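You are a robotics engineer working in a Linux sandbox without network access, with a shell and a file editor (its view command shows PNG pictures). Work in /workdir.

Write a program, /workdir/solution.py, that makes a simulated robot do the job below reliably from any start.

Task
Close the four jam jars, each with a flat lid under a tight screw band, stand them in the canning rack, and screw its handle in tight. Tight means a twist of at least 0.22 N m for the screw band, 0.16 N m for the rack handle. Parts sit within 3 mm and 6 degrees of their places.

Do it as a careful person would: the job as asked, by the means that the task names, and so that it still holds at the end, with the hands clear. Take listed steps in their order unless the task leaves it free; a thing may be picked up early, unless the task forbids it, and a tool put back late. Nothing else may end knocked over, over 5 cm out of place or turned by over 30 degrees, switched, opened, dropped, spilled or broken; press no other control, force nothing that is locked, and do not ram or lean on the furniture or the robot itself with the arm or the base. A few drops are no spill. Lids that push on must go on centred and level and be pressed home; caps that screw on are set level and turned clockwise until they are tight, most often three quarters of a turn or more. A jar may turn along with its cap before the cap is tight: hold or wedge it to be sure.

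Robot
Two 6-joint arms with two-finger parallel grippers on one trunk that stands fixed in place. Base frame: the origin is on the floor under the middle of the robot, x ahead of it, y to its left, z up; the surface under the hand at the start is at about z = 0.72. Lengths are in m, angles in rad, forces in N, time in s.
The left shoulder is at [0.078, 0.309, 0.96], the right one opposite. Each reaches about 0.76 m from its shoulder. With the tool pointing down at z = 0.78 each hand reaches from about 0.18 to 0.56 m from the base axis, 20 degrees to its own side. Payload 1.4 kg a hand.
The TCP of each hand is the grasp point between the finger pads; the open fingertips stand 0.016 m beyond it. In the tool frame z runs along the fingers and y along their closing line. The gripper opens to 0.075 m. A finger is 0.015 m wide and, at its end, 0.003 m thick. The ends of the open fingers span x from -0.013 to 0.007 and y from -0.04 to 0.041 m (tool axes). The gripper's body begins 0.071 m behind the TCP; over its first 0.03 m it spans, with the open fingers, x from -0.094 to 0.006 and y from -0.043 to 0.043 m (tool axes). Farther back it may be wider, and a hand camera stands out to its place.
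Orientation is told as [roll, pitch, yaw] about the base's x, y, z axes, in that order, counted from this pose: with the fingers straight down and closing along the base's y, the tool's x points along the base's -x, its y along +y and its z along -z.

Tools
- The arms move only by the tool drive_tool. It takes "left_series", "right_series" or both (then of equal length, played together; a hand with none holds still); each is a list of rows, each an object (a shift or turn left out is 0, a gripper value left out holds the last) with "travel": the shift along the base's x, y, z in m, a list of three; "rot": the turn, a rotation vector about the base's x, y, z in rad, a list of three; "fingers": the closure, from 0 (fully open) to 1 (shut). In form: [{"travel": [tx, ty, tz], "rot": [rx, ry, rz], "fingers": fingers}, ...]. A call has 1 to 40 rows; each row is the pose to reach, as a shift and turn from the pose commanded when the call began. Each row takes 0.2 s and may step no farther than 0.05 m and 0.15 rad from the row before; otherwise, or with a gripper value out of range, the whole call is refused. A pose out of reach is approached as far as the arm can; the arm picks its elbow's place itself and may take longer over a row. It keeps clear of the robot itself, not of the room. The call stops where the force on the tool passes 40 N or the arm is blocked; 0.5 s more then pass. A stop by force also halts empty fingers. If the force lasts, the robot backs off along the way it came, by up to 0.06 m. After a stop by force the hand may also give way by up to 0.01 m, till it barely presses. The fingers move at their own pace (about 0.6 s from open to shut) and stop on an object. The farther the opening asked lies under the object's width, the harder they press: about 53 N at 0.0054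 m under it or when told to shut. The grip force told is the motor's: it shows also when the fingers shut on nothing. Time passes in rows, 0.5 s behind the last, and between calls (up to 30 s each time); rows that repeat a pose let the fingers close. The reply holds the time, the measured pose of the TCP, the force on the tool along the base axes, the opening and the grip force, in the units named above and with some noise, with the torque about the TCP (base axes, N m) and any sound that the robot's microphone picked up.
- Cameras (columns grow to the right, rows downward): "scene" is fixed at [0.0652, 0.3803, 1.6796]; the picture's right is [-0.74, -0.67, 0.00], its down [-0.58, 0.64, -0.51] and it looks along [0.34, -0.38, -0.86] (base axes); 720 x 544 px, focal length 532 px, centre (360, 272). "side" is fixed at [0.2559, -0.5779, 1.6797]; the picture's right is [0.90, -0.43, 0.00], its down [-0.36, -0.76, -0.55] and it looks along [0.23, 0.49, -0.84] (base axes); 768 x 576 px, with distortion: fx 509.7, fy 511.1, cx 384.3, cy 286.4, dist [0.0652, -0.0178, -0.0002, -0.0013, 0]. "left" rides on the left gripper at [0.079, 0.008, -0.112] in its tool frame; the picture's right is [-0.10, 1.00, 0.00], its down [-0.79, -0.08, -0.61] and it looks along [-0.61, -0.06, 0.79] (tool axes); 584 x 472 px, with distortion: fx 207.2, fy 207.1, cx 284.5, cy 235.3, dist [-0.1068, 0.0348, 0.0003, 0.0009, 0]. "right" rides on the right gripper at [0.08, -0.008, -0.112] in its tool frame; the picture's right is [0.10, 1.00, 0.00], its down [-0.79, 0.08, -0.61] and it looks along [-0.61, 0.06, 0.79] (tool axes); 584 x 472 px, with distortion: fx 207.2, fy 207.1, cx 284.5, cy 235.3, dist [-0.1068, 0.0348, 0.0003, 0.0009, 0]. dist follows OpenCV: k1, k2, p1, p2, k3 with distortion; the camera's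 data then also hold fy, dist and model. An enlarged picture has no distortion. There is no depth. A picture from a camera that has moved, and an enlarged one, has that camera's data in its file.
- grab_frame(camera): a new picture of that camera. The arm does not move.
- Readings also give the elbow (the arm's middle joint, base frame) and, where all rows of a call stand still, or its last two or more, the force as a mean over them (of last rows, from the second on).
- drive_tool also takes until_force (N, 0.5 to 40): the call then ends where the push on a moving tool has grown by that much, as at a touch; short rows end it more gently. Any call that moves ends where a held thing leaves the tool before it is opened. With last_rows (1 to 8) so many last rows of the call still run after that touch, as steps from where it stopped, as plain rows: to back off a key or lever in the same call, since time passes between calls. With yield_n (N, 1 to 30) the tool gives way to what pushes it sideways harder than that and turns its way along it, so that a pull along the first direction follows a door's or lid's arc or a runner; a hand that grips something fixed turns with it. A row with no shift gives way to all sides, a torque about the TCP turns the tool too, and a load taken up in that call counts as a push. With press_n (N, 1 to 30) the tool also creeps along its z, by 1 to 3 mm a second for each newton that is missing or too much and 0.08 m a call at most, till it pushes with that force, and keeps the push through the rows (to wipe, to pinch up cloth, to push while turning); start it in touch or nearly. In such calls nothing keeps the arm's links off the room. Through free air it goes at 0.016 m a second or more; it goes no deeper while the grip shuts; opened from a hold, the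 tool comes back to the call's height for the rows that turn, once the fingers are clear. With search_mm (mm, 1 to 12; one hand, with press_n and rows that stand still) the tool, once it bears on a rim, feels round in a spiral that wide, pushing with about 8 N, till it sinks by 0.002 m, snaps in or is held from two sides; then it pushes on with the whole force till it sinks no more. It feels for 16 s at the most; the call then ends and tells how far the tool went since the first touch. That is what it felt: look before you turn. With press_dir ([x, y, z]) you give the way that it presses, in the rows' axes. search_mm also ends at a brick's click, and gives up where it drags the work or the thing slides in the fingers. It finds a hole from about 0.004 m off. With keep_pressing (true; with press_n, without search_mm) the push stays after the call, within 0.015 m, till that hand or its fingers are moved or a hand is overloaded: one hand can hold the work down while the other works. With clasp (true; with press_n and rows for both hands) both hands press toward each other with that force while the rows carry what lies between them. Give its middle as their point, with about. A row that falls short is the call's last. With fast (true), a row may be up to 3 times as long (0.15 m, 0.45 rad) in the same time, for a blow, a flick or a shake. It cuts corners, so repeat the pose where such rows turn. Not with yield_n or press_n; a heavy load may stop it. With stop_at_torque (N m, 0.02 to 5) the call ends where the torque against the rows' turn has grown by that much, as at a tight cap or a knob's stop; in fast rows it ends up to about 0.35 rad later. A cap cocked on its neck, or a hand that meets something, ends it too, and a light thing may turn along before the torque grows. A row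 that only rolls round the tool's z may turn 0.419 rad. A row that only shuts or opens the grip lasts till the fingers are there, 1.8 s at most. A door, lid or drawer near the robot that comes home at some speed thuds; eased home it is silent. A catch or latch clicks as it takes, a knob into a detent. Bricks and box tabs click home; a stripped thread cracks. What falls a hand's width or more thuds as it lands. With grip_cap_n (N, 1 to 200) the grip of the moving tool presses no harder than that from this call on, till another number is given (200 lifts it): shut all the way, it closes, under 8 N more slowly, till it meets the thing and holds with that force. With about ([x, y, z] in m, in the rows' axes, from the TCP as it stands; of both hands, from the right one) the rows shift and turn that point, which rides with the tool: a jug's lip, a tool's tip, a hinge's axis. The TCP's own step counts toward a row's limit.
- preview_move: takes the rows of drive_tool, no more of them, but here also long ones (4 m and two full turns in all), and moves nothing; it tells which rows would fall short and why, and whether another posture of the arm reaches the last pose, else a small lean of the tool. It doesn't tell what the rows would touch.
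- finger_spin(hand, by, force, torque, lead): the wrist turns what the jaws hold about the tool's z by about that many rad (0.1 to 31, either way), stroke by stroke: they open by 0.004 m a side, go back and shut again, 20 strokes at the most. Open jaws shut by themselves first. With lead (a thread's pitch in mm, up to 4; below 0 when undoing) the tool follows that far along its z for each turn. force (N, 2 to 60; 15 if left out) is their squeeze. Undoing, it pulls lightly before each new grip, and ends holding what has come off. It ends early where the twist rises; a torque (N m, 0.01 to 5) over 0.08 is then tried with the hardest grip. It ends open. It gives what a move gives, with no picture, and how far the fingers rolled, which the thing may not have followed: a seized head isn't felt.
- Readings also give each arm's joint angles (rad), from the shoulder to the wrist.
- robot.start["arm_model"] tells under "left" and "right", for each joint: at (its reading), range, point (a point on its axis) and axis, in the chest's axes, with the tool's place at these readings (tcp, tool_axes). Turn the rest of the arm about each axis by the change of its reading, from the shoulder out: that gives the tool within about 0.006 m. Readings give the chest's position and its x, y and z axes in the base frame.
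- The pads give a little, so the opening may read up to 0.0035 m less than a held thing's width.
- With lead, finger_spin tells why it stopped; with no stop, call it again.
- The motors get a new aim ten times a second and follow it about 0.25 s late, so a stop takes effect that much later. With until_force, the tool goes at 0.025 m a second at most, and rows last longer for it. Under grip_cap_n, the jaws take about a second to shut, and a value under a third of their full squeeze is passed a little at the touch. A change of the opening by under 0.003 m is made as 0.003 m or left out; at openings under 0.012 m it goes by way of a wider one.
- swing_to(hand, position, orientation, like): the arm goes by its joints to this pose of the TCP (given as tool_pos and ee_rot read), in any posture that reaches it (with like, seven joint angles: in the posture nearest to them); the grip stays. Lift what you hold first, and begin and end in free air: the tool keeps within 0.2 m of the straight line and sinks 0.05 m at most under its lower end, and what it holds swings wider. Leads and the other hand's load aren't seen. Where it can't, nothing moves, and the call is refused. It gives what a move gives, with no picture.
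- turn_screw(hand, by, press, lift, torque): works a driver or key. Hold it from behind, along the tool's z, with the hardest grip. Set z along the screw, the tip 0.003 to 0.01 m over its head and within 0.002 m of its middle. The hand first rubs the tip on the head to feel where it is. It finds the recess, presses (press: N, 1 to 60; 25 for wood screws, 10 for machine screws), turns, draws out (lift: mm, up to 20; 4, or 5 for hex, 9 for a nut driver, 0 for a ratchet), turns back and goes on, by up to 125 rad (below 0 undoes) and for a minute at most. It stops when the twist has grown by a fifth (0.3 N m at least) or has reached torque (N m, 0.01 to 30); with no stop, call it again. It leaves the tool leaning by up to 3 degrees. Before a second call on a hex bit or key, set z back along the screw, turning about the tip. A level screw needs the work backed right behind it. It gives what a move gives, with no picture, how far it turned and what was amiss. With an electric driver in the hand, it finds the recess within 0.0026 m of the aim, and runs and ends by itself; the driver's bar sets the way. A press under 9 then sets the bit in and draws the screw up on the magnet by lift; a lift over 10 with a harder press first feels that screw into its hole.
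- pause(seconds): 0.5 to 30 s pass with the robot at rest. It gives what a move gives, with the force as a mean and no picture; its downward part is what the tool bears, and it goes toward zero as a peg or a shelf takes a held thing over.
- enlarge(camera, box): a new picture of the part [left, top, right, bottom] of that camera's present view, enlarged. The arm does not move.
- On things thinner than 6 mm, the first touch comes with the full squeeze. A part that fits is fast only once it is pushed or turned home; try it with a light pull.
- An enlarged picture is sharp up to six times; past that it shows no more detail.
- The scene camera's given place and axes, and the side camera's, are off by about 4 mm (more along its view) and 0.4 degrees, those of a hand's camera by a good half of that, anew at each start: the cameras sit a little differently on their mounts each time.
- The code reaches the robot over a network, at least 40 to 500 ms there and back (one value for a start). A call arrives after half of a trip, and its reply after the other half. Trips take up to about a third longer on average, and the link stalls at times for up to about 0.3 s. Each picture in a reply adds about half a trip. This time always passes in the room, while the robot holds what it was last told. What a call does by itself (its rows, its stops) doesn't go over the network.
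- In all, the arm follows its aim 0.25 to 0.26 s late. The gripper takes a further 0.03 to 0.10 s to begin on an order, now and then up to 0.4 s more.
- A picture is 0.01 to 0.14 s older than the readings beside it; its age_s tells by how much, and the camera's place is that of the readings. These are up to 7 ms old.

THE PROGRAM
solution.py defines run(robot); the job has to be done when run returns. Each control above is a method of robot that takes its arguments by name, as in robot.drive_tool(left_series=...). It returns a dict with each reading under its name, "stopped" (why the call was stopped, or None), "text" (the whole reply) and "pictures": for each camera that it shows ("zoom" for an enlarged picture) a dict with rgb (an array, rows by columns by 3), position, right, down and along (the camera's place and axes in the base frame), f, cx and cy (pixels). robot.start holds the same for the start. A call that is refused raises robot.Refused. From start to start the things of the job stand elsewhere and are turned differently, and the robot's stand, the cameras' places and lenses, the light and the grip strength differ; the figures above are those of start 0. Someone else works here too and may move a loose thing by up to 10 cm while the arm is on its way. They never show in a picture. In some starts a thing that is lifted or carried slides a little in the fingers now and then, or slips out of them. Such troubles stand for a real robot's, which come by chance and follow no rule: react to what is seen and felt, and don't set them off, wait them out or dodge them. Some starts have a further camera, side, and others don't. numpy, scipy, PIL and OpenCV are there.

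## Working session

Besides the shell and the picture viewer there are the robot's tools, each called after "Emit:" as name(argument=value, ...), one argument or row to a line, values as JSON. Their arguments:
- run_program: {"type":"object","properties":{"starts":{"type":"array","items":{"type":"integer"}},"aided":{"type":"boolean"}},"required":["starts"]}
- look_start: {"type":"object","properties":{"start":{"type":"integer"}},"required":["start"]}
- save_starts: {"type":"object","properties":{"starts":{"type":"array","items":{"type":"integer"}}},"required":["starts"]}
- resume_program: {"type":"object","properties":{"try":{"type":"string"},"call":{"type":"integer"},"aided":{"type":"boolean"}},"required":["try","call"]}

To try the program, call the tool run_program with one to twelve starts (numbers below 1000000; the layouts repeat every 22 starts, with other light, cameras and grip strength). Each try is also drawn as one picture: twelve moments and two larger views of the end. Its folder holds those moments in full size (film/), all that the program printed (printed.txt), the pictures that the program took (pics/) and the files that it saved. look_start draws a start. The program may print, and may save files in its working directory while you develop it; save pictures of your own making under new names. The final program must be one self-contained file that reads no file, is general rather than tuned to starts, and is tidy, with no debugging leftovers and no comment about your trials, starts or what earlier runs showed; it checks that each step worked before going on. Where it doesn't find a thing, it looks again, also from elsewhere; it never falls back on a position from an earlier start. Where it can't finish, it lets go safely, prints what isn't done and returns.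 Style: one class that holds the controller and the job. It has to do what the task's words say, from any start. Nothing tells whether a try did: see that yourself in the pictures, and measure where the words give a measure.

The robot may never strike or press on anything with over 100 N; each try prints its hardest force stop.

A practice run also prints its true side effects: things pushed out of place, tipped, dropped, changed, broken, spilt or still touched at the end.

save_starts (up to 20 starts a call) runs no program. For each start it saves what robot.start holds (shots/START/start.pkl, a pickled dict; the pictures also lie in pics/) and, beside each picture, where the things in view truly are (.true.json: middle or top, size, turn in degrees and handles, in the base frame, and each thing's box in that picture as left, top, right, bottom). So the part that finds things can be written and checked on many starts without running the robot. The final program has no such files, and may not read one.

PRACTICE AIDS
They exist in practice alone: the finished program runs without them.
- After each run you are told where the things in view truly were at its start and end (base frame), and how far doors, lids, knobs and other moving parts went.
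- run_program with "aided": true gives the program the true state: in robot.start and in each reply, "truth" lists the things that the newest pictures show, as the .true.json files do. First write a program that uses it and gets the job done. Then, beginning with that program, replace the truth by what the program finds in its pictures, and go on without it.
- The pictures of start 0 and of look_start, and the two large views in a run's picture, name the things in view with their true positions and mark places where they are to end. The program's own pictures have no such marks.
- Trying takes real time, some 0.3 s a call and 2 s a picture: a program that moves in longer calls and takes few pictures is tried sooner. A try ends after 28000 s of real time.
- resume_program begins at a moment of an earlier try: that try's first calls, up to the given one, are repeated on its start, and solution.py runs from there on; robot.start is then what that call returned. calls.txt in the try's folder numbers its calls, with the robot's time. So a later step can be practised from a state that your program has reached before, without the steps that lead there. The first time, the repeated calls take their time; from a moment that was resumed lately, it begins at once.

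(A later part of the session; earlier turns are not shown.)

```bash
cd /workdir && cat src/a_geom.py src/d_arm.py src/e_world.py
```

```text
"""Closes four jam jars, stands them in the canning rack and screws in the rack's handle."""
from collections import namedtuple
from contextlib import suppress
from copy import copy
from functools import partial
from operator import itemgetter

import cv2
import numpy as np
from scipy.optimize import least_squares
from scipy.spatial.transform import Rotation

UP = np.array([0.0, 0.0, 1.0])
TABLE_Z, RACK_Z, BOARD_Z = 0.72, 0.724, 0.736
first = itemgetter(0)


# ---------------------------------------------------------------- geometry

def unit(v):
    v = np.asarray(v, float)
    return v / np.maximum(np.linalg.norm(v, axis=-1, keepdims=True), 1e-12)


def dist(a, b=0.0):
    return float(np.linalg.norm(np.subtract(a, b)))


def rot(v):
    return Rotation.from_rotvec(np.reshape(v, (-1, 3))).as_matrix().reshape(np.shape(v) + (3,))


def rotvec(R):
    return Rotation.from_matrix(np.reshape(R, (-1, 3, 3))).as_rotvec().reshape(np.shape(R)[:-1])


def euler(order, *angles):
    angles = np.stack(np.broadcast_arrays(*angles), -1)
    return Rotation.from_euler(order, angles.reshape(-1, 3)).as_matrix().reshape(angles.shape + (3,))


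def heading(angle):
    return np.stack([np.cos(angle), np.sin(angle), np.zeros_like(angle)], -1)


def between(a, b):
    """The angle between two unit vectors."""
    return float(np.arccos(np.clip(np.dot(a, b), -1, 1)))


def align(a, b):
    """The shortest turn that takes unit vector a to unit vector b."""
    return rot(unit(np.cross(a, b) + 1e-9 * np.cross(a, [0.6, 0.8, 0.0])) * between(a, b))


def frame(p, R):
    """The 4 x 4 pose (or poses) with these places and axes."""
    p, R = np.asarray(p, float), np.asarray(R, float)
    T = np.zeros(np.broadcast_shapes(p.shape[:-1], R.shape[:-2]) + (4, 4))
    T[..., :3, :3], T[..., :3, 3], T[..., 3, 3] = R, p, 1
    return T


def inverse(T):
    return np.linalg.inv(T)


def carry(T, points):
    return np.asarray(points) @ T[:3, :3].T + T[:3, 3]


def shifted(T, shift):
    return frame(T[:3, 3] + shift, T[:3, :3])


def turned(T, turn, about):
    R = rot(turn)
    return frame(about + R @ (T[:3, 3] - about), R @ T[:3, :3])


# ---------------------------------------------------------------- the arms

OPEN = 0.075
DOWN = np.diag([-1.0, 1.0, -1.0])
UPPER_ARM, FOREARM, FOREARM_BEND, WRIST = 0.264, 0.25224, 0.2402, 0.074
WRIST_TO_TCP = np.array([0.044, 0.0, 0.1662])
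JOINT_RANGE = np.array([[-1.4, 1.4], [-1.536, 2.059], [0.4, 3.054], [-1.536, 1.536], [0.035, 3.107],
                        [-2.059, 2.059]])
JOINT_DRAG = np.radians([0.15, 0.8, 0.3, 0.45, 0.4, 0.2])
JOINT_STIFFNESS = np.array([80.0, 80.0, 80.0, 10.0, 10.0, 10.0])
CREEPING = np.array([0, 0, 0, 1, 1, 1])
JOINT_PLAY = np.radians([0.14, 0.05, 0.01, 0.01, 0.07, 0.05])
# the robot's own beam, trunk and arm posts: how far they reach to the front, the sides and the top
ROBOT_BODY = ((0.178, 0.5, 0.86), (0.165, 0.13, 2.0), (0.125, 0.37, 1.1))


def closure(gap):
    return float(np.clip(1 - gap / OPEN, 0, 1))


def hand_turn(bearing, tilt, spin=0.0):
    """The hand's axes when it points down, spun about itself and then tilted toward a bearing."""
    return euler("ZYZ", bearing, -tilt, spin) @ DOWN


def hand_balls(gap):
    """Balls (x, y, z, radius) that fill the fingers, the palm, the wrist and the camera."""
    rungs = ((14.5, -3.5, 3), (8, -11, 4), (0, -19, 5.5), (-10, -28, 7), (-20, -37, 10), (-33, -60, 16),
             (-46, -84, 22))
    balls = [(x, side * (500 * gap + thick / 2), z, thick / 2) for z, back, thick in rungs
             for x in np.linspace(back, 6 - thick / 2, 3) for side in (-1, 1)]
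    balls += [(x, y, -63, 12) for x in (-83, -44, -5) for y in (-45, -15, 15, 45)]
    balls += [(-44, 0, -100, 30), (-44, 0, -135, 30), (-44, 0, -166, 40), (45, 0, -115, 12), (88, 0, -119, 17)]
    return np.array(balls) / 1000


def box(*spans):
    return np.stack(np.meshgrid(*spans), -1).reshape(-1, 3)


def hand_hulls(gap):
    """The corners of the two fingers, the palm, the wrist and the camera's bracket."""
    finger = np.vstack([box((back, 7.5), (-0.7, thick), z)
                        for z, back, thick in ((17, -6, 4), (-20, -44, 11), (-46, -96, 24))]) + [0, 500 * gap, 0]
    return [hull / 1000 for hull in (finger, finger * [1, -1, 1], box((-96, 7), (-66, 66), (-50, -75)),
                                     box((-80, -8), (-40, 40), (-75, -210)), box((-10, 110), (-28, 28), (-95, -145)))]


class Arm:
    """One arm's kinematics, and how its true pose differs from what its motors tell.

    The errors are the joints' zero points, the shoulder's place and lean, the camera's place
    and lean on the hand, and the links' sag; they are estimated from sightings of the rack.
    """

    USUAL = np.r_[np.zeros(9), np.radians([0, -1, 0]), np.zeros(6), np.radians([0.4, 0.5, -0.2, 0.2, 0.5, 0.45])]
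    DOUBT = np.r_[np.radians([1.5, 1, 1, 3, 2.5, 3]), 0.015, 0.012, 0.004, np.radians([0.25, 0.3, 0.1]),
                  0.003, 0.002, 0.003, np.radians([0.2] * 3), np.radians([0.1, 0.4, 0.4, 0.1, 0.15, 0.1])]

    extent = 0.2

    def __init__(self, name, side):
        self.name, self.side = name, side
        self.shoulder = np.array([0.06, 0.3 * side, 0.96])
        self.usual, self.doubt, self.errors = self.USUAL.copy(), self.DOUBT.copy(), self.USUAL.copy()
        self.sightings, self.ready = [], False
        self.joints, self.play, self.gap = None, np.zeros(6), OPEN
        self.command, self.bend, self.straining, self.unsure = None, np.zeros(6), False, np.full(6, 0.5)
        self.held, self.pinch, self.grip = None, None, None

    def forward(self, q):
        """The pose that the readings tell at joint angles q."""
        swing, shoulder, elbow, wrist, tip, roll = np.moveaxis(q, -1, 0)
        forearm, lean = shoulder + elbow - FOREARM_BEND, np.pi - shoulder - elbow - wrist
        out = 0.02 + UPPER_ARM * np.sin(shoulder) + FOREARM * np.sin(forearm) + WRIST * np.sin(lean)
        up = UPPER_ARM * np.cos(shoulder) + FOREARM * np.cos(forearm) - WRIST * np.cos(lean)
        R = euler("ZYX", -self.side * swing, -lean, self.side * (tip - np.pi / 2))
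        R = R @ rot(self.side * roll[..., None] * UP) @ DOWN
        wrist_place = out[..., None] * heading(-self.side * swing) + up[..., None] * UP
        return frame(self.shoulder + wrist_place + R @ WRIST_TO_TCP, R)

    def backward(self, T):
        """The joint angles at which the readings tell pose T; the elbow is straight if it is too far."""
        x, z = T[..., :3, 0], T[..., :3, 2]
        wrist_place = T[..., :3, 3] - T[..., :3, :3] @ WRIST_TO_TCP - self.shoulder
        bearing = np.arctan2(wrist_place[..., 1], wrist_place[..., 0])
        outward, across = heading(bearing), heading(bearing + np.pi / 2)
        aside = np.sum(z * across, -1)
        link = unit(z - aside[..., None] * across)
        joint = wrist_place - WRIST * link
        out, up = np.sum(joint * outward, -1) - 0.02, joint[..., 2]
        bend = np.arccos(np.clip((out ** 2 + up ** 2 - UPPER_ARM ** 2 - FOREARM ** 2)
                                 / (2 * UPPER_ARM * FOREARM), -1, 1))
        shoulder = np.arctan2(out, up) - np.arctan2(FOREARM * np.sin(bend), UPPER_ARM + FOREARM * np.cos(bend))
        lean = np.arctan2(np.sum(link * outward, -1), -link[..., 2])
        pivot = np.cross(link, across)
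        roll = np.arctan2(np.sum(x * np.cross(z, pivot), -1), -np.sum(x * pivot, -1))
        elbow = bend + FOREARM_BEND
        return np.stack([-self.side * bearing, shoulder, elbow, np.pi - lean - shoulder - elbow,
                         np.pi / 2 + self.side * np.arcsin(np.clip(aside, -1, 1)), self.side * roll], -1)

    def joint_errors(self, q, errors):
        _, shoulder, elbow, wrist, tip, _ = np.moveaxis(q, -1, 0)
        forearm, lean = np.sin(shoulder + elbow - FOREARM_BEND), np.sin(shoulder + elbow + wrist)
        k, zero = errors[18:], 0 * lean
        return errors[:6] + np.stack([zero, k[0] * np.sin(shoulder) + k[1] * forearm,
                                      k[2] * forearm + k[3] * lean, k[4] * lean, k[5] * np.cos(tip), zero], -1)

    def base(self, errors):
        R = rot(errors[9:12])
        return frame(errors[6:9] + self.shoulder - R @ self.shoulder, R)

    def pose_at(self, q, errors=None):
        """The hand's true pose at joint readings q."""
        errors = self.errors if errors is None else errors
        return self.base(errors) @ self.forward(q + self.joint_errors(q, errors))

    def joints_for(self, T):
        """The joint readings at which the hand truly has pose T."""
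        q = self.backward(inverse(self.base(self.errors)) @ T)
        return q - self.joint_errors(q - self.errors[:6], self.errors)

    def mount(self, errors=None):
        errors = self.errors if errors is None else errors
        return frame(errors[12:15], rot(errors[15:18]))

    @staticmethod
    def room(q):
        """How far joint angles stay from the nearest end of their ranges."""
        return np.minimum(q - JOINT_RANGE[:, 0], JOINT_RANGE[:, 1] - q).min(-1)

    def body_room(self, q):
        """How far the hand stays from the robot's own body at these joint angles."""
        poses, balls = self.forward(q), hand_balls(OPEN)
        x, y, z = (poses[..., k, 3:] + poses[..., k, :3] @ balls[:, :3].T for k in range(3))
        outside = np.min([np.max([x - front, np.abs(y) - side, z - top], 0) for front, side, top in ROBOT_BODY], 0)
        return (outside - balls[:, 3]).min(-1)

    def feasible(self, path):
        """As much of a path of joint angles as the arm can follow from where it is."""
        able = np.cumprod((self.room(path) > 0.04) & (self.body_room(path) > -0.005)) > 0
        return path[able] if able.any() else self.joints[None]

    @property
    def pose(self):
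        return self.pose_at(self.joints + self.play)

    @property
    def place(self):
        return self.pose[:3, 3]

    @property
    def load(self):
        """The weight of what the hand holds."""
        return 1.9 if self.held and self.held.kind == "jar" else 0.0

    def distance(self, points):
        """How far points lie outside the hand."""
        balls = hand_balls(self.gap)
        local = carry(inverse(self.pose), points)
        squares = np.sum(local ** 2, -1)[..., None] - 2 * local @ balls[:, :3].T + np.sum(balls[:, :3] ** 2, 1)
        return (np.sqrt(np.abs(squares)) - balls[:, 3]).min(-1)

    def hulls(self):
        """The corners of the convex pieces of the hand and then of the links."""
        swing, shoulder, elbow = self.joints[:3]
        angles = np.array([np.pi / 2, shoulder, shoulder + elbow - FOREARM_BEND])[:, None]
        links = np.sin(angles) * heading(-self.side * swing) + np.cos(angles) * UP
        joints = self.shoulder + np.cumsum(links * [[0.02], [UPPER_ARM], [FOREARM]], 0)
        joints = np.vstack([joints, carry(self.pose, -WRIST_TO_TCP)])[:, None] + box(*[(-0.045, 0.045)] * 3)
        return [carry(self.pose, hull) for hull in hand_hulls(self.gap)] + list(np.hstack([joints[:-1], joints[1:]]))

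    def bearing(self, place):
        return float(np.arctan2(place[1] - self.shoulder[1], place[0] - self.shoulder[0]))

    def read(self, reply):
        turn = euler("xyz", *reply[self.name + "_ee_rot"])
        joints = self.backward(frame(reply[self.name + "_tool_pos"], turn @ DOWN))
        if self.joints is not None:
            self.play = np.clip(self.play - (joints - self.joints), -JOINT_PLAY, JOINT_PLAY)
        self.joints, self.gap = joints, reply[self.name + "_finger_gap"]
        self.force = np.array(reply[self.name + "_ft_force"])
        self.torque = np.array(reply[self.name + "_ft_torque"])

    def leads(self, path):
        """How far the command has to be ahead along a path of joint angles to make up for friction."""
        lead, leads = np.clip(self.command - self.joints - self.bend, -2 * JOINT_DRAG, 2 * JOINT_DRAG), []
        for step in np.diff(path, axis=0, prepend=[self.joints]):
            way = np.sign(step)
            lead = lead + way * np.clip(JOINT_DRAG - way * lead, 0, 8 * np.abs(step))
            leads.append(lead)
        return np.array(leads)

    def bends(self, q, push, twist):
        """How far the command has to be ahead of the soft joints to push down and to twist what is held."""
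        if not push and not twist:
            return np.zeros_like(q)
        poses = self.pose_at(q[..., None, :] + 1e-4 * np.eye(7, 6))
        heights = poses[..., 2, :] @ [0, 0, 0.01, 1]
        work = push * (heights[..., 6:] - heights[..., :6])
        if twist:
            turns = rotvec(poses[..., 6:, :3, :3].swapaxes(-1, -2) @ poses[..., :6, :3, :3])
            work = work - twist * turns @ self.grip[:3, 2]
        return work / 1e-4 / JOINT_STIFFNESS

    def trim(self, sliding, lead):
        """Corrects the tracked command after a free move: on average the joints rest a lead behind it."""
        self.command = self.command + sliding * self.unsure * (self.joints + lead - self.command)
        self.unsure = np.where(sliding, np.maximum(self.unsure / (1 + self.unsure), 0.08), self.unsure)

    def calibrate(self):
        """Fits the errors to the sightings; gives how far each of them is then still off."""
        joints, seen, truly = (np.array(a) for a in zip(*self.sightings))

        def misses(errors):
            found = self.pose_at(joints, errors) @ self.mount(errors) @ seen
            turn = rotvec(found[:, :3, :3] @ truly[:, :3, :3].transpose(0, 2, 1))
            return np.hstack([(found[:, :3, 3] - truly[:, :3, 3]) / 0.0006, turn / np.radians(0.1)])

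        best = least_squares(lambda x: np.r_[misses(self.usual + x * self.doubt).ravel(), x],
                             (self.errors - self.usual) / self.doubt)
        self.errors = self.usual + best.x * self.doubt
        return np.abs(misses(self.errors)).max(1)


# ---------------------------------------------------------------- the things

BODIES = {
    "jar": [(0.028, -0.033, 0.018), (0.0255, 0.018, 0.033)],
    "lid": [(0.025, -0.002, 0.002)],
    "band": [(0.0285, -0.007, 0.007)],
    "handle": [(0.008, -0.051, -0.033), (0.005, -0.033, 0.025), (0.016, 0.025, 0.051)],
    "pedestal": [(0.016, -0.011, -0.002)],
    "rack": [(0.098, -0.004, 0.0), (0.01, 0.0, 0.022)],
}
RINGS = 0.044 * np.array([(1, 1, 0), (-1, 1, 0), (-1, -1, 0), (1, -1, 0)])
LOOSE = ("jar", "band", "lid", "handle")
BARE, LIDDED, BANDED = range(3)
# how high over a jar's middle a lid lies, a band rests on its thread and a band is home
LID_SEAT, BAND_START, BAND_SEAT = 0.033, 0.036, 0.030
# how high over the rack's plate the handle's middle is when it rests on its thread, and when it is home
HANDLE_START, HANDLE_SEAT = 0.063, 0.059
# the shape that a thing is known by, and the least contrast that counts
MARKS = {"jar": (JAR, 0.3), "lid": (LID, 0.3), "band": (BAND, 0.5), "handle": (HANDLE, 0.3), "rack": (HOLES, 0.45)}


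class Thing:
    """A part of the job: its kind and pose, and for a jar how far its closing has got."""

    def __init__(self, kind, pose, stage=BARE):
        self.kind, self.pose = kind, pose
        self.stage, self.cap, self.screwed, self.tight = stage, LID_SEAT, 0.0, False

    @property
    def place(self):
        return self.pose[:3, 3]

    @property
    def axis(self):
        return self.pose[:3, 2]

    @property
    def upright(self):
        return self.axis[2] > 0.98

    @property
    def extent(self):
        return {"board": 0.2, "rack": 0.1}.get(self.kind, 0.055)

    @property
    def pinch(self):
        if self.stage == BANDED and self.upright:
            return PINCH["closed jar"]._replace(height=self.cap)
        if self.kind == "lid":
            free = self.place[2] - (BOARD_Z if self.place[2] > BOARD_Z - 0.002 else TABLE_Z)
            return PINCH["lid"]._replace(depth=float(np.clip(0.0165 - free, 0.0095, 0.0145)))
        return PINCH[self.kind]._replace(length=0.066 * (self.kind == "jar" and self.stage == BARE))

    @property
    def foot(self):
        """The middle of its lower end, in its own frame."""
        return BODIES[self.kind][0][1] * UP

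    def mark(self):
        """The shape to know it by, the least contrast that counts, and how far along its axis the shape sits."""
        if self.stage == BANDED and self.axis[2] < 0.8:
            return BANDED_JAR, 0.32, 0.0
        return (*MARKS[(self.kind, "lid", "band")[self.stage]], self.cap if self.stage else 0.0)

    def slack(self):
        """How far a look may correct its place and its axes, as it rests."""
        if self.kind == "rack":
            rise, lean, spin = 0.002, 1e-4, 0.05
        elif self.kind == "jar" and self.upright:
            rise, lean, spin = 0.003 if self.stage else 0.0004, 0.01 if self.stage == BANDED else 1e-4, 1e-4
        elif self.kind == "handle" and self.upright:
            rise, lean, spin = 0.0004, 0.01, 1e-4
        elif self.kind == "jar" and abs(self.axis[2]) < 0.02:
            rise, lean, spin = 0.0004, 1e-4, 0.08
        else:
            rise, lean, spin = 0.002, *[0.01 if self.upright else 0.05] * 2
        return np.array([0.005, 0.005, rise, lean, lean, spin])

    def match(self, places, turns, views, slack, width=0.003, tries=4, stay=0.0):
        """The pose near one of these that fits the views best, and how plainly it shows: from 1 up it counts."""
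        shape, least, height = self.mark()
        pose, score = search(shape, places + height * turns[:, :, 2], turns, views, slack, width, tries, stay * least)
        return shifted(pose, -height * pose[:3, 2]), score / least

    def follow(self, pose, views, slack, wider, stay):
        """Matches it near a pose and, unless it shows plainly there, also so many times farther off."""
        lever, best = PINCH["handle"].height * (self.kind == "handle"), None
        for spread, count, width in ((slack, 200, 0.002), (slack * wider, 1500, 0.003)):
            places, turns = scatter(shifted(pose, lever * pose[:3, 2]), spread, count)
            found = self.match(places - lever * turns[:, :, 2], turns, views, slack, width, stay=0 if best else stay)
            best = found if not best or found[1] > best[1] + 0.3 else best
            if best[1] > 1.5:
                break
        return best

    def either_way(self, pose, plainness, views, slack):
        """An open jar looks much the same end for end: gives the better of the two matches."""
        if self.kind != "jar" or self.stage != BARE or plainness > 2.1:
            return pose, plainness
        other = self.match(*scatter(pose @ frame(np.zeros(3), DOWN), 1.4 * np.array(slack), 200), views, slack)
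        return other if other[1] > plainness + 0.03 + 0.2 * pose[2, 2] else (pose, plainness)

    def locate(self, views):
        """Looks for it where it was and then round about, and takes on its pose; tells if it is seen."""
        before, slack = self.pose, self.slack()
        pose, plainness = self.follow(before, views, slack, [5, 5, 1, 3, 3, 3], 10)
        pose, plainness = self.either_way(pose, plainness, views, slack)
        if plainness < 1:
            return False
        if self.stage == BANDED and self.upright:
            band = carry(pose, self.cap * UP)
            self.cap = self.cap if self.tight else band[2] - before[2, 3]
            pose = frame(band - self.cap * UP, np.eye(3))
        if self.kind != "handle" and between(pose[:3, 2], UP) < 0.05:
            pose = frame(pose[:3, 3], align(pose[:3, 2], UP) @ pose[:3, :3])
        turn = pose[:3, :3] if self.kind == "rack" else align(before[:3, 2], pose[:3, 2]) @ before[:3, :3]
        self.pose = frame(pose[:3, 3], turn)
        return True

    def cylinders(self):
        """(middle, radius, half height) of the cylinders that it fills, in its own frame."""
        solids = [((low + high) / 2 * UP, r, (high - low) / 2) for r, low, high in BODIES[self.kind]]
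        if self.kind == "rack":
            solids += [(ring + 0.0155 * UP, 0.034, 0.0155) for ring in RINGS]
        if self.stage > BARE:
            solids.append((0.029 * UP, 0.0285 if self.stage > LIDDED else 0.025, 0.007))
        return solids

    def corners(self, margin=0.0):
        """Points on the rims of its cylinders, in its own frame."""
        ring = heading(np.arange(12) * np.pi / 6)
        return np.vstack([middle + (r + margin) * ring + end * (half + margin) * UP
                          for middle, r, half in self.cylinders() for end in (-1, 1)])

    def hulls(self):
        """The corners of the convex pieces that hide what lies behind it, in its own frame."""
        if self.kind != "band":
            return [self.corners(0.001)]
        wall = box((0.019, 0.0305), 0, (-0.008, 0.008)) @ rot(np.arange(13)[:, None] * np.pi / 6 * UP)
        return np.hstack([wall[:-1], wall[1:]])

    def distance(self, points):
        """How far points lie outside it."""
        local = (points - self.place) @ self.pose[:3, :3]
        if self.kind == "board":
            return box_distance(np.maximum(local, local * [-1, -1, 1]) - BOARD_HALF)
        return np.min([box_distance(np.stack([np.linalg.norm((local - middle)[..., :2], axis=-1) - r,
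                                              np.abs(local[..., 2] - middle[2]) - half], -1))
                       for middle, r, half in self.cylinders()], 0)


def box_distance(beyond):
    return np.linalg.norm(np.maximum(beyond, 0), axis=-1) + np.minimum(beyond.max(-1), 0)


def clearance(poses, balls, things, floor=TABLE_Z):
    """How far balls that ride on each pose stay from the table and from the things."""
    points = poses[:, None, :3, 3] + balls[:, :3] @ poses[:, :3, :3].transpose(0, 2, 1)
    least = (points[..., 2] - floor - balls[:, 3]).min(1)
    for thing in things:
        near = np.sum((points - thing.place) ** 2, -1) < (thing.extent + balls[:, 3] + 0.03) ** 2
        if near.any():
            free = np.full(near.shape, np.inf)
            free[near] = thing.distance(points[near])
            least = np.minimum(least, (free - balls[:, 3]).min(1))
    return least


# where on its axis a thing is pinched, how far beyond the TCP that is, its width, the opening, the squeeze,
# how far the hand may be tilted from its axis, and its length if it can be taken end to end
Pinch = namedtuple("Pinch", "height depth width gap force tilt length", defaults=(0.0,))
PINCH = {"jar": Pinch(0.005, 0.005, 0.055, OPEN, 45, 2.8), "closed jar": Pinch(0.03, 0.009, 0.0555, OPEN, 200, 0.9),
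         "lid": Pinch(0.0, 0.0095, 0.049, 0.068, 15, 0.8), "band": Pinch(0.0, 0.012, 0.0555, OPEN, 30, 0.8),
         "handle": Pinch(0.037, 0.005, 0.031, 0.056, 200, 2.4)}
# how a thing can rest on the table: the height of its middle and its tilt
RESTING = {"jar": [(0.033, 0.0), (0.028, np.pi / 2)], "lid": [(0.002, 0.0)], "band": [(0.007, 0.0)],
           "handle": [(0.0135, 1.47)]}
STEP = np.radians(7.5)
AROUND = STEP * np.arange(48)
TILTS = STEP * np.r_[-19.5:-17.9:0.25, -17:18, 18:19.6:0.25]


def grips(pinch, turns=None):
    """The hand's poses in a thing's frame: by tilt from its axis, and by the angle round it.

    Something flat is taken with the lower corners of the fingertips, and a jar from below by its lower end.
    """
    if turns is None:
        turns = hand_turn(AROUND, TILTS[np.abs(TILTS) <= pinch.tilt, None])
        if pinch.length:
            turns = np.vstack([turns, hand_turn(AROUND, np.pi / 2, [[np.pi / 2], [-np.pi / 2]])])
    from_below = (turns[..., 2, 2:] > 0.72) * (pinch.length > 0)
    depth = np.where(from_below, 0.011, pinch.depth)
    corner = -0.004 * np.clip(turns[..., 2, :1] / 0.3, -1, 1) * (pinch.depth > 0.0125)
    point = (corner - 0.001) * [1, 0, 0] + depth * UP
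    height = np.where(endwise(turns)[..., None], 0.0, pinch.height - 0.025 * from_below)
    return frame(height * UP - (turns @ point[..., None])[..., 0], turns)


def endwise(grip):
    """Tells whether a hand, given in a thing's frame, closes along the thing's axis."""
    return np.abs(grip[..., 2, 1]) > 0.7


def centred(grip):
    """A thing's pose in the hand once the fingers have closed on it."""
    axis = grip[:3, 2]
    square = unit(axis * ([0, 1, 0] if endwise(grip.T) else [1, 0, 1]))
    return frame(grip[:3, 3] * [1, 0, 1], align(axis, square) @ grip[:3, :3])


def spun(pose, angles):
    """A pose, turned about its own axis."""
    return pose @ frame(np.zeros(3), rot(np.asarray(angles)[..., None] * UP))


def way_out(poses):
    """The direction in which open fingers leave a thing: upward, but across their closing line."""
    closing = poses[..., :3, 1]
    return unit(UP - closing[..., 2:] * closing)


PECKS = np.vstack([np.zeros(3), 0.002 * heading(np.radians([0, 120, 240, 300, 60, 180])),
                   0.0037 * heading(np.radians(np.arange(12) * 30))])
# the hand's model is so much larger than the hand
LEEWAY = 0.001
BAND_TURN, BAND_TWIST, HANDLE_PITCH, LAG = np.radians(540), 0.6, 0.001, 0.04
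```

```bash
cd /workdir && cat src/e_z_find.py src/f_ctl.py src/h_plan.py
```

```text
# ---------------------------------------------------------------- finding things

AREA, CELL = np.array([[0.16, -0.74], [0.88, 0.54]]), 0.003
# a way to rest: the least and most height of the middle, the least and most tilt, and how unlikely it is
Rest = namedtuple("Rest", "low high least most odd", defaults=(0, 0, 0))
# how a thing is looked for: its kind and stage, how far along its axis its blob lies, the steps in colour that
# make the blob, as (inner radius, outer radius, cue), and its ways to rest
Form = namedtuple("Form", "kind stage height steps rests")
RING = [(0.014, 0.024, cue(light=-1.5)), (0.024, 0.036, STEEL), (0.012, 0.036, STEEL)]
DISC = [(0.016, 0.032, 1.2 * BRASS), (0.008, 0.032, 1.2 * BRASS)]
CAP = [(0.014, 0.025, BRASS), (0.024, 0.036, STEEL)]
RED, BALL = [(0.016, 0.044, cue(red=1.0, light=-0.35))], [(0.007, 0.024, KNOB)]
STANDING = [Rest(0.753, 0.753), Rest(0.769, 0.769)]
FALLEN = [Rest(0.7475, 0.7475, 1.57, 1.57, 0.1), Rest(0.7635, 0.7635, 1.57, 1.57, 0.1),
          Rest(0.747, 0.77, 0.2, 1.9, 0.2), Rest(0.753, 0.753, np.pi, np.pi, 0.3)]
FORMS = [Form("jar", BANDED, 0.037, CAP, [Rest(0.75, 0.756), Rest(0.766, 0.772)]),
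         Form("jar", BANDED, 0.0, RED, FALLEN), Form("jar", LIDDED, 0.035, DISC, STANDING),
         Form("jar", BARE, 0.0, RED, STANDING + FALLEN),
         Form("band", BARE, 0.007, RING, [Rest(0.727, 0.727), Rest(0.743, 0.743), Rest(0.73, 0.75, 0.1, 0.7, 0.15),
                                          Rest(0.785, 0.797, 0, 0.5, 0.15)]),
         Form("lid", BARE, 0.0, DISC, [Rest(0.722, 0.722), Rest(0.738, 0.738), Rest(0.747, 0.747),
                                       Rest(0.725, 0.749, 0, 0.6, 0.3), Rest(0.785, 0.79, 0, 0.2, 0.15)]),
         Form("handle", BARE, 0.038, BALL, [Rest(0.73, 0.752, 1.35, 1.55, 0.1), Rest(0.73, 0.752, 1.2, 1.85, 0.15),
                                            Rest(0.78, 0.79), Rest(0.762, 0.785, 0.1, 0.9, 0.2)])]


def leads(form, view):
    """Places where the view shows a blob of this form, with their strengths."""
    x, y = np.meshgrid(*(np.arange(a, b, CELL) for a, b in AREA.T), indexing="ij")
    places = np.stack([x, y, form.rests[0].high + 0.004 + form.height * (not form.rests[0].most) + 0 * x], -1)
    pixels = view.project(places)[0]
    across = view.pose[:3, :2].T if form.steps is RED or form.steps is BALL else np.eye(3)[:2]
    slopes = np.stack([view.project(places + 0.01 * way)[0] - pixels for way in across], -1) / 0.01
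    strength = np.zeros(x.shape, np.float32)
    for inner, outer, colour in form.steps:
        level = np.where(view.clear, view.features @ colour[:4], np.nan).astype(np.float32)
        for way in heading(AROUND[::3])[:, :2]:
            step = slopes[..., 0] * way[0] + slopes[..., 1] * way[1]
            inside, outside = (view.read(level, pixels + r * step)[..., 0] for r in (inner, outer))
            strength += np.nan_to_num(np.clip(inside - outside, -0.3, 1)) / (16 * len(form.steps))
    strength = cv2.GaussianBlur(strength, (0, 0), form.steps[0][0] / CELL / (2 if form.steps is RED else 20))
    peaks = (strength > 0.3) & (strength >= cv2.dilate(strength, np.ones((13, 13))))
    return list(zip(strength[peaks], places[peaks]))


def resting_poses(form, rest, place, eye, spread):
    """Poses in one way of resting in which the blob of a form would be seen near a place."""
    random, (low, high, least, most, _) = np.random.default_rng(0), rest
    count = (700 if 0 < most < np.pi else 150) * (2 if spread > 0.015 else 1)
    turns = rot(random.uniform(least, most, (count, 1)) * heading(random.uniform(0, 2 * np.pi, count)))
    blob, sight = turns[:, :, 2] * form.height, (place - eye) / (place - eye)[2]
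    places = place + sight * (random.uniform(low, high, count) + blob[:, 2] - place[2])[:, None] - blob
    return places + random.uniform(-spread, spread, places.shape) * [1, 1, 0], turns


def best_views(views, place, count=3):
    """The views that show a place largest, each from another standpoint."""
    chosen, round_it = [], place + 0.02 * SIDES
    for view in sorted(views, key=lambda view: dist(view.eye, place) / view.f / unit(view.eye - place)[2]):
        if view.shows(view.project(round_it)[0]).sum() > 2 and all(dist(view.eye, v.eye) > 0.02 for v in chosen):
            chosen.append(view)
    return chosen[:count]


def unrest(thing, known):
    """How far a thing would hang in the air, or stick in the table or in what is known."""
    corners = carry(thing.pose, thing.corners())
    gaps = np.sort([np.min(corners[:, 2]) - TABLE_Z, *(other.distance(corners).min() for other in known)])
    propped = thing.kind == "jar" and 0.1 < abs(thing.axis[2]) < 0.99
    lacking = min(gaps[1] - 0.004, 0.003) if propped else 0
    return max(gaps[0] - (0.012 if thing.kind == "lid" else 0.004), -0.004 - gaps[0], lacking, 0)


def explain(form, views, known, place, eye, spread):
    """The thing of this form that best explains a blob, as (plainness, thing)."""
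    options = []
    for rest in form.rests:
        places, turns = resting_poses(form, rest, place, eye, spread)
        thing = Thing(form.kind, frame(places[0], turns[0]), form.stage)
        lean, tilted = min(rest.most - rest.least, 0.05) + 1e-4, 0 < rest.most < np.pi
        slack = [0.007, 0.007, 0.0005 + (rest.high - rest.low) / 10, lean, lean, 0.1 if tilted else 1e-4]
        thing.pose, plainness = thing.match(places, turns, views, slack, 0.004, 4 if tilted else 1)
        if tilted:
            thing.pose, plainness = thing.either_way(thing.pose, plainness, views, slack)
        outside = dist(thing.place[:2], np.clip(thing.place[:2], *AREA))
        options.append((plainness - rest.odd - 60 * (unrest(thing, known) + outside), thing))
        if form.steps is RED and len(options) == 2 and max(options, key=first)[0] > 1.75:
            break
    return max(options, key=first)


def find(form, views, known, most):
    """What looks like this form at its most telling blobs, as (plainness, thing)."""
    found, tried = [], []
    spread = 0.018 if form.steps is RED else 0.5 * form.steps[0][0] + 0.003
    blobs = [(strength, place, view.eye) for view in views for strength, place in leads(form, view)]
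    for _, place, eye in sorted(blobs, key=first, reverse=True):
        showing, sight = best_views(views, place), unit(place - eye)
        if len(found) == most or not showing or any(dist(np.cross(sight, at - place)) < near for at, near in tried):
            continue
        best = explain(form, showing, known, place, eye, spread)
        blob = carry(best[1].pose, form.height * UP)
        if best[0] > 0.6 and (best[0] < 1.5 or not best[1].upright):
            again = explain(form, best_views(views, blob) or showing, known, blob, eye, 0.002 if best[0] > 1.2 else spread)
            best = max(best, again, key=first)
        tried += [(place, 0.024), (carry(best[1].pose, form.height * UP), 0.024)] if best[0] > 1.2 else [(place, 0.015)]
        found.append(best)
    return found


def find_board(views, side):
    """The board on one side of the rack, from views that share a standpoint."""
    guess, slack = frame([0.55, 0.3 * side, BOARD_Z - BOARD_HALF[2]], np.eye(3)), [0.03, 0.03, 1e-4, 1e-4, 1e-4, 0.2]
    outline = board_outline(SIDES[:0], cue(grey=1.8, light=0.8))
    pose, _ = search(outline, *scatter(guess, [0.13, 0.25, 0, 0, 0, 0.7], 5000), views, slack, 0.012, 6)
    outline = board_outline(SIDES[SIDES @ carry(inverse(pose), views[0].eye) > 0.2], cue(0, 0, 0.6, 0.3, 1.2))
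    return Thing("board", search(outline, *scatter(pose, [0.02, 0.02, 0, 0, 0, 0.02], 600), views, slack, 0.002)[0])


# ---------------------------------------------------------------- the controller and the job

class Trouble(Exception):
    """A step did not work."""


class OutOfReach(Trouble):
    """No hand can get at any of some things as matters stand."""

    def __init__(self, things):
        super().__init__(f"no {things[0].kind} is within reach")
        self.things = things


class Canner:
    """Drives the robot and does the job."""

    def __init__(self, robot):
        self.robot = robot
        self.arms = [Arm("left", 1), Arm("right", -1)]
        self.cameras = robot.start["pictures"]
        self.scene = camera_pose(self.cameras["scene"])
        self.rack = Thing("rack", np.eye(4))
        self.things, self.lost, self.ghosts = [self.rack], [], []
        self.random, self.troubles, self.leeway = np.random.default_rng(0), 0, LEEWAY
        for arm in self.arms:
            arm.read(robot.start)
            arm.command = arm.joints
            arm.eye = inverse(arm.forward(arm.joints)) @ camera_pose(self.cameras[arm.name])

    # ---- moving

    def call(self, control, **arguments):
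        reply = getattr(self.robot, control)(**arguments)
        for arm in self.arms:
            arm.read(reply)
        return reply

    def move(self, arm, path, pace=1.0, gap=None, push=0.0, twist=0.0):
        """Takes the arm through these joint angles while it pushes down and twists."""
        path = np.array([arm.joints, *path])
        path = np.vstack([np.linspace(a, b, 9)[1:] for a, b in zip(path, path[1:])])
        before, leads, bends = arm.joints, arm.leads(path), arm.bends(path, push - arm.load, twist)
        creeping = CREEPING * (arm.straining | (np.ptp(path, axis=0) > 1e-6))
        aims = self.steps(arm, np.vstack([arm.command, path + leads + bends]), pace)
        aims = np.vstack([aims, aims[-1], aims[-1] - creeping * leads[-1]])
        stopped = None
        while len(aims) > 1 and not stopped:
            poses = arm.forward(aims[:41])
            turns = rotvec(poses[1:, :3, :3] @ poses[0, :3, :3].T)
            count = int(np.cumprod(np.linalg.norm(turns, axis=1) < 2.8).sum())
            rows = [{"travel": (pose - poses[0])[:3, 3].tolist(), "rot": turn.tolist()}
                    for pose, turn in zip(poses[1:count + 1], turns)]
            if gap is not None:
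                rows[0]["fingers"] = closure(gap)
            reply = self.call("drive_tool", **{arm.name + "_series": rows})
            stopped = reply["stopped"] or ("out of reach" in reply["text"] and "the hand fell short of its pose")
            aims = aims[count:]
        if stopped:
            arm.command, arm.bend, arm.straining, arm.unsure = arm.joints, np.zeros(6), False, np.full(6, 0.2)
            raise Trouble(stopped)
        arm.command, arm.bend, arm.straining = aims[-1], bends[-1], bool(push or twist)
        if not arm.straining:
            lead = (1 - CREEPING) * np.sign(leads[-1]) * JOINT_DRAG + arm.bend
            arm.trim(np.abs(arm.joints - before) > 3 * JOINT_DRAG, lead)

    @staticmethod
    def steps(arm, path, pace):
        """Joint angles along a path, evenly spread so that each step is one row."""
        poses = arm.forward(path)
        shift = np.linalg.norm(np.diff(poses[:, :3, 3], axis=0), axis=1) / 0.04
        turn = np.linalg.norm(rotvec(poses[1:, :3, :3] @ poses[:-1, :3, :3].transpose(0, 2, 1)), axis=1) / 0.12
        swing = np.abs(np.diff(path, axis=0)).max(1) / 0.15
        gone = np.r_[0, np.cumsum(np.max([shift, turn, swing], 0) / pace + 1e-9)]
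        easing = np.array([left for left in (0.6, 0.3, 0.1, 0.0) if left < 0.7 * gone[-1]])
        marks = np.r_[np.linspace(0, gone[-1] - easing[0], int(np.ceil(gone[-1])) + 1), gone[-1] - easing[1:]]
        return np.column_stack([np.interp(marks, gone, joint) for joint in path.T])

    @staticmethod
    def line(arm, start, end):
        """Joint angles that take the hand straight from one pose to another."""
        turn = rotvec(end[:3, :3] @ start[:3, :3].T)
        count = 1 + int(max(dist(start[:3, 3], end[:3, 3]) / 0.01, dist(turn) / 0.1))
        share = np.linspace(0, 1, count + 1)[1:, None]
        return arm.joints_for(frame(start[:3, 3] + share * (end - start)[:3, 3], rot(share * turn) @ start[:3, :3]))

    def glide(self, arm, pose, pace=0.4):
        self.move(arm, self.line(arm, arm.pose, pose), pace)

    def settle(self, arm, pose, point, within):
        """Brings a point of the hand to where it would be at the pose, within so much along x, y and z.

        It works with the arm's first joints, which move most finely; tells how far the point is still off.
        """
        goal, misses = carry(pose, point), [np.inf, np.inf]
        while True:
            miss = goal - carry(arm.pose, point)
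            held_up = dist(miss) > max(0.005, 0.8 * misses[-2])
            if dist(miss / within) < 1 or held_up or len(misses) == 10:
                return dist(miss)
            misses.append(dist(miss))
            places = arm.pose_at(arm.joints + 1e-4 * np.eye(7, 6)) @ np.r_[point, 1]
            miss, slopes = miss / within, (places[:3, :3] - places[6, :3]) / 1e-4 / within
            for used in ([0], [2], [0, 2], [0, 1, 2]):
                step = np.zeros(6)
                step[used] = np.linalg.solve(slopes[used] @ slopes[used].T + 2e3 * np.eye(len(used)),
                                             slopes[used] @ miss)
                if dist(miss - step[:3] @ slopes) < 0.6:
                    break
            before, aim = arm.joints, arm.joints + step + np.sign(step) * (np.sign(step) * arm.play + JOINT_PLAY)
            self.move(arm, [aim], 0.1)
            slid = np.sign(step) * (arm.joints - before) > 0.3 * JOINT_DRAG
            arm.command = arm.command + 0.5 * slid * (arm.joints - aim)

    def fingers(self, arm, gap, force=200):
        self.call("drive_tool", **{arm.name + "_series": [{"fingers": closure(gap)}] * 3}, grip_cap_n=force)

    # ---- looking

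    def look(self, source, place, size, bare=False):
        """An enlarged picture, so high round a place, from an arm's camera or with None from the scene's."""
        name, pose, told = "scene", self.scene, camera_pose(self.cameras["scene"])
        if source:
            name, pose = source.name, source.pose @ source.mount() @ source.eye
            told = source.forward(source.joints) @ source.eye
        lens, local = self.cameras[name], carry(inverse(pose), place)
        if local[2] < 0.4 * dist(local):
            raise Trouble(f"the {name} camera faces away")
        flat = local[:2] / local[2]
        k1, k2 = lens.get("dist", (0, 0))[:2]
        pixel = [lens["cx"], lens["cy"]] + lens["f"] * flat * (1 + k1 * flat @ flat + k2 * (flat @ flat) ** 2)
        full = np.array(lens["rgb"].shape[1::-1], float)
        half = full / full[1] * np.clip(lens["f"] * size / 2 / dist(local), 30, full[1] / 2)
        pixel = np.clip(pixel, half, full - half)
        picture = self.robot.enlarge(camera=name, box=[*pixel - half, *pixel + half])["pictures"]["zoom"]
        hulls = [hull for arm in self.arms for hull in arm.hulls()[:3 if arm is source else None] if not bare]
        return View(picture, pose @ inverse(told) @ camera_pose(picture)).without(hulls)

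    # ---- travelling

    def other(self, arm):
        return self.arms[arm is self.arms[0]]

    def obstacles(self, *left_out):
        """What a hand has to keep clear of."""
        left_out += tuple(arm.held for arm in self.arms)
        return [thing for thing in self.things if thing not in left_out]

    def bulk(self, arm, gap=None):
        """Balls that fill the hand and outline what it holds."""
        balls = hand_balls(max(arm.gap, gap or 0))
        if not arm.held:
            return balls
        corners = carry(arm.grip, arm.held.corners())
        return np.vstack([balls, np.c_[corners, np.full(len(corners), 0.001)]])

    def travel(self, arm, goal, gap=None):
        """Takes the hand and what it holds to a pose, over everything that lies between."""
        start, balls, things = arm.pose, self.bulk(arm, gap), [*self.obstacles(), self.other(arm)]
        closest = min(arm.body_room(arm.joints), 0) - 0.005
        for detour in (0.0, 0.06, 0.12):
            for level in np.arange(min(start[2, 3], goal[2, 3]), 1.05, 0.012):
                up, down = (self.climb(arm, pose, level) for pose in (start, goal))
                if up is None or down is None:
                    break
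                halfway = arm.joints_for(shifted(arm.pose_at((up[-1] + down[-1]) / 2), [detour, 0, 0]))
                across = np.vstack([np.linspace(up[-1], halfway, 25), np.linspace(halfway, down[-1], 25)])
                if (clearance(arm.pose_at(across), balls, things).min() > 0.014
                        and arm.body_room(across).min() > closest and arm.room(halfway) > 0):
                    return self.move(arm, [*up, halfway, *down[::-1]], 0.6 if arm.held else 1.0, gap=gap)
        raise Trouble("there is no free way")

    def climb(self, arm, pose, level):
        """Joint angles from a pose up to a level, if there is a way; the hand draws in where it has to."""
        rise = max(level - pose[2, 3], 0)
        for inward in (0.0, 0.3, 0.8):
            top = shifted(pose, rise * (UP - inward * heading(arm.bearing(pose[:3, 3]))))
            path = np.vstack([arm.joints_for(pose), self.line(arm, pose, top)])
            if arm.room(path[-1]) > 0.02 or not rise:
                return path
        return None

    def rise(self, arm, height):
        path = self.climb(arm, arm.pose, arm.place[2] + height)
        if path is not None:
            self.move(arm, path, 0.4)
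```

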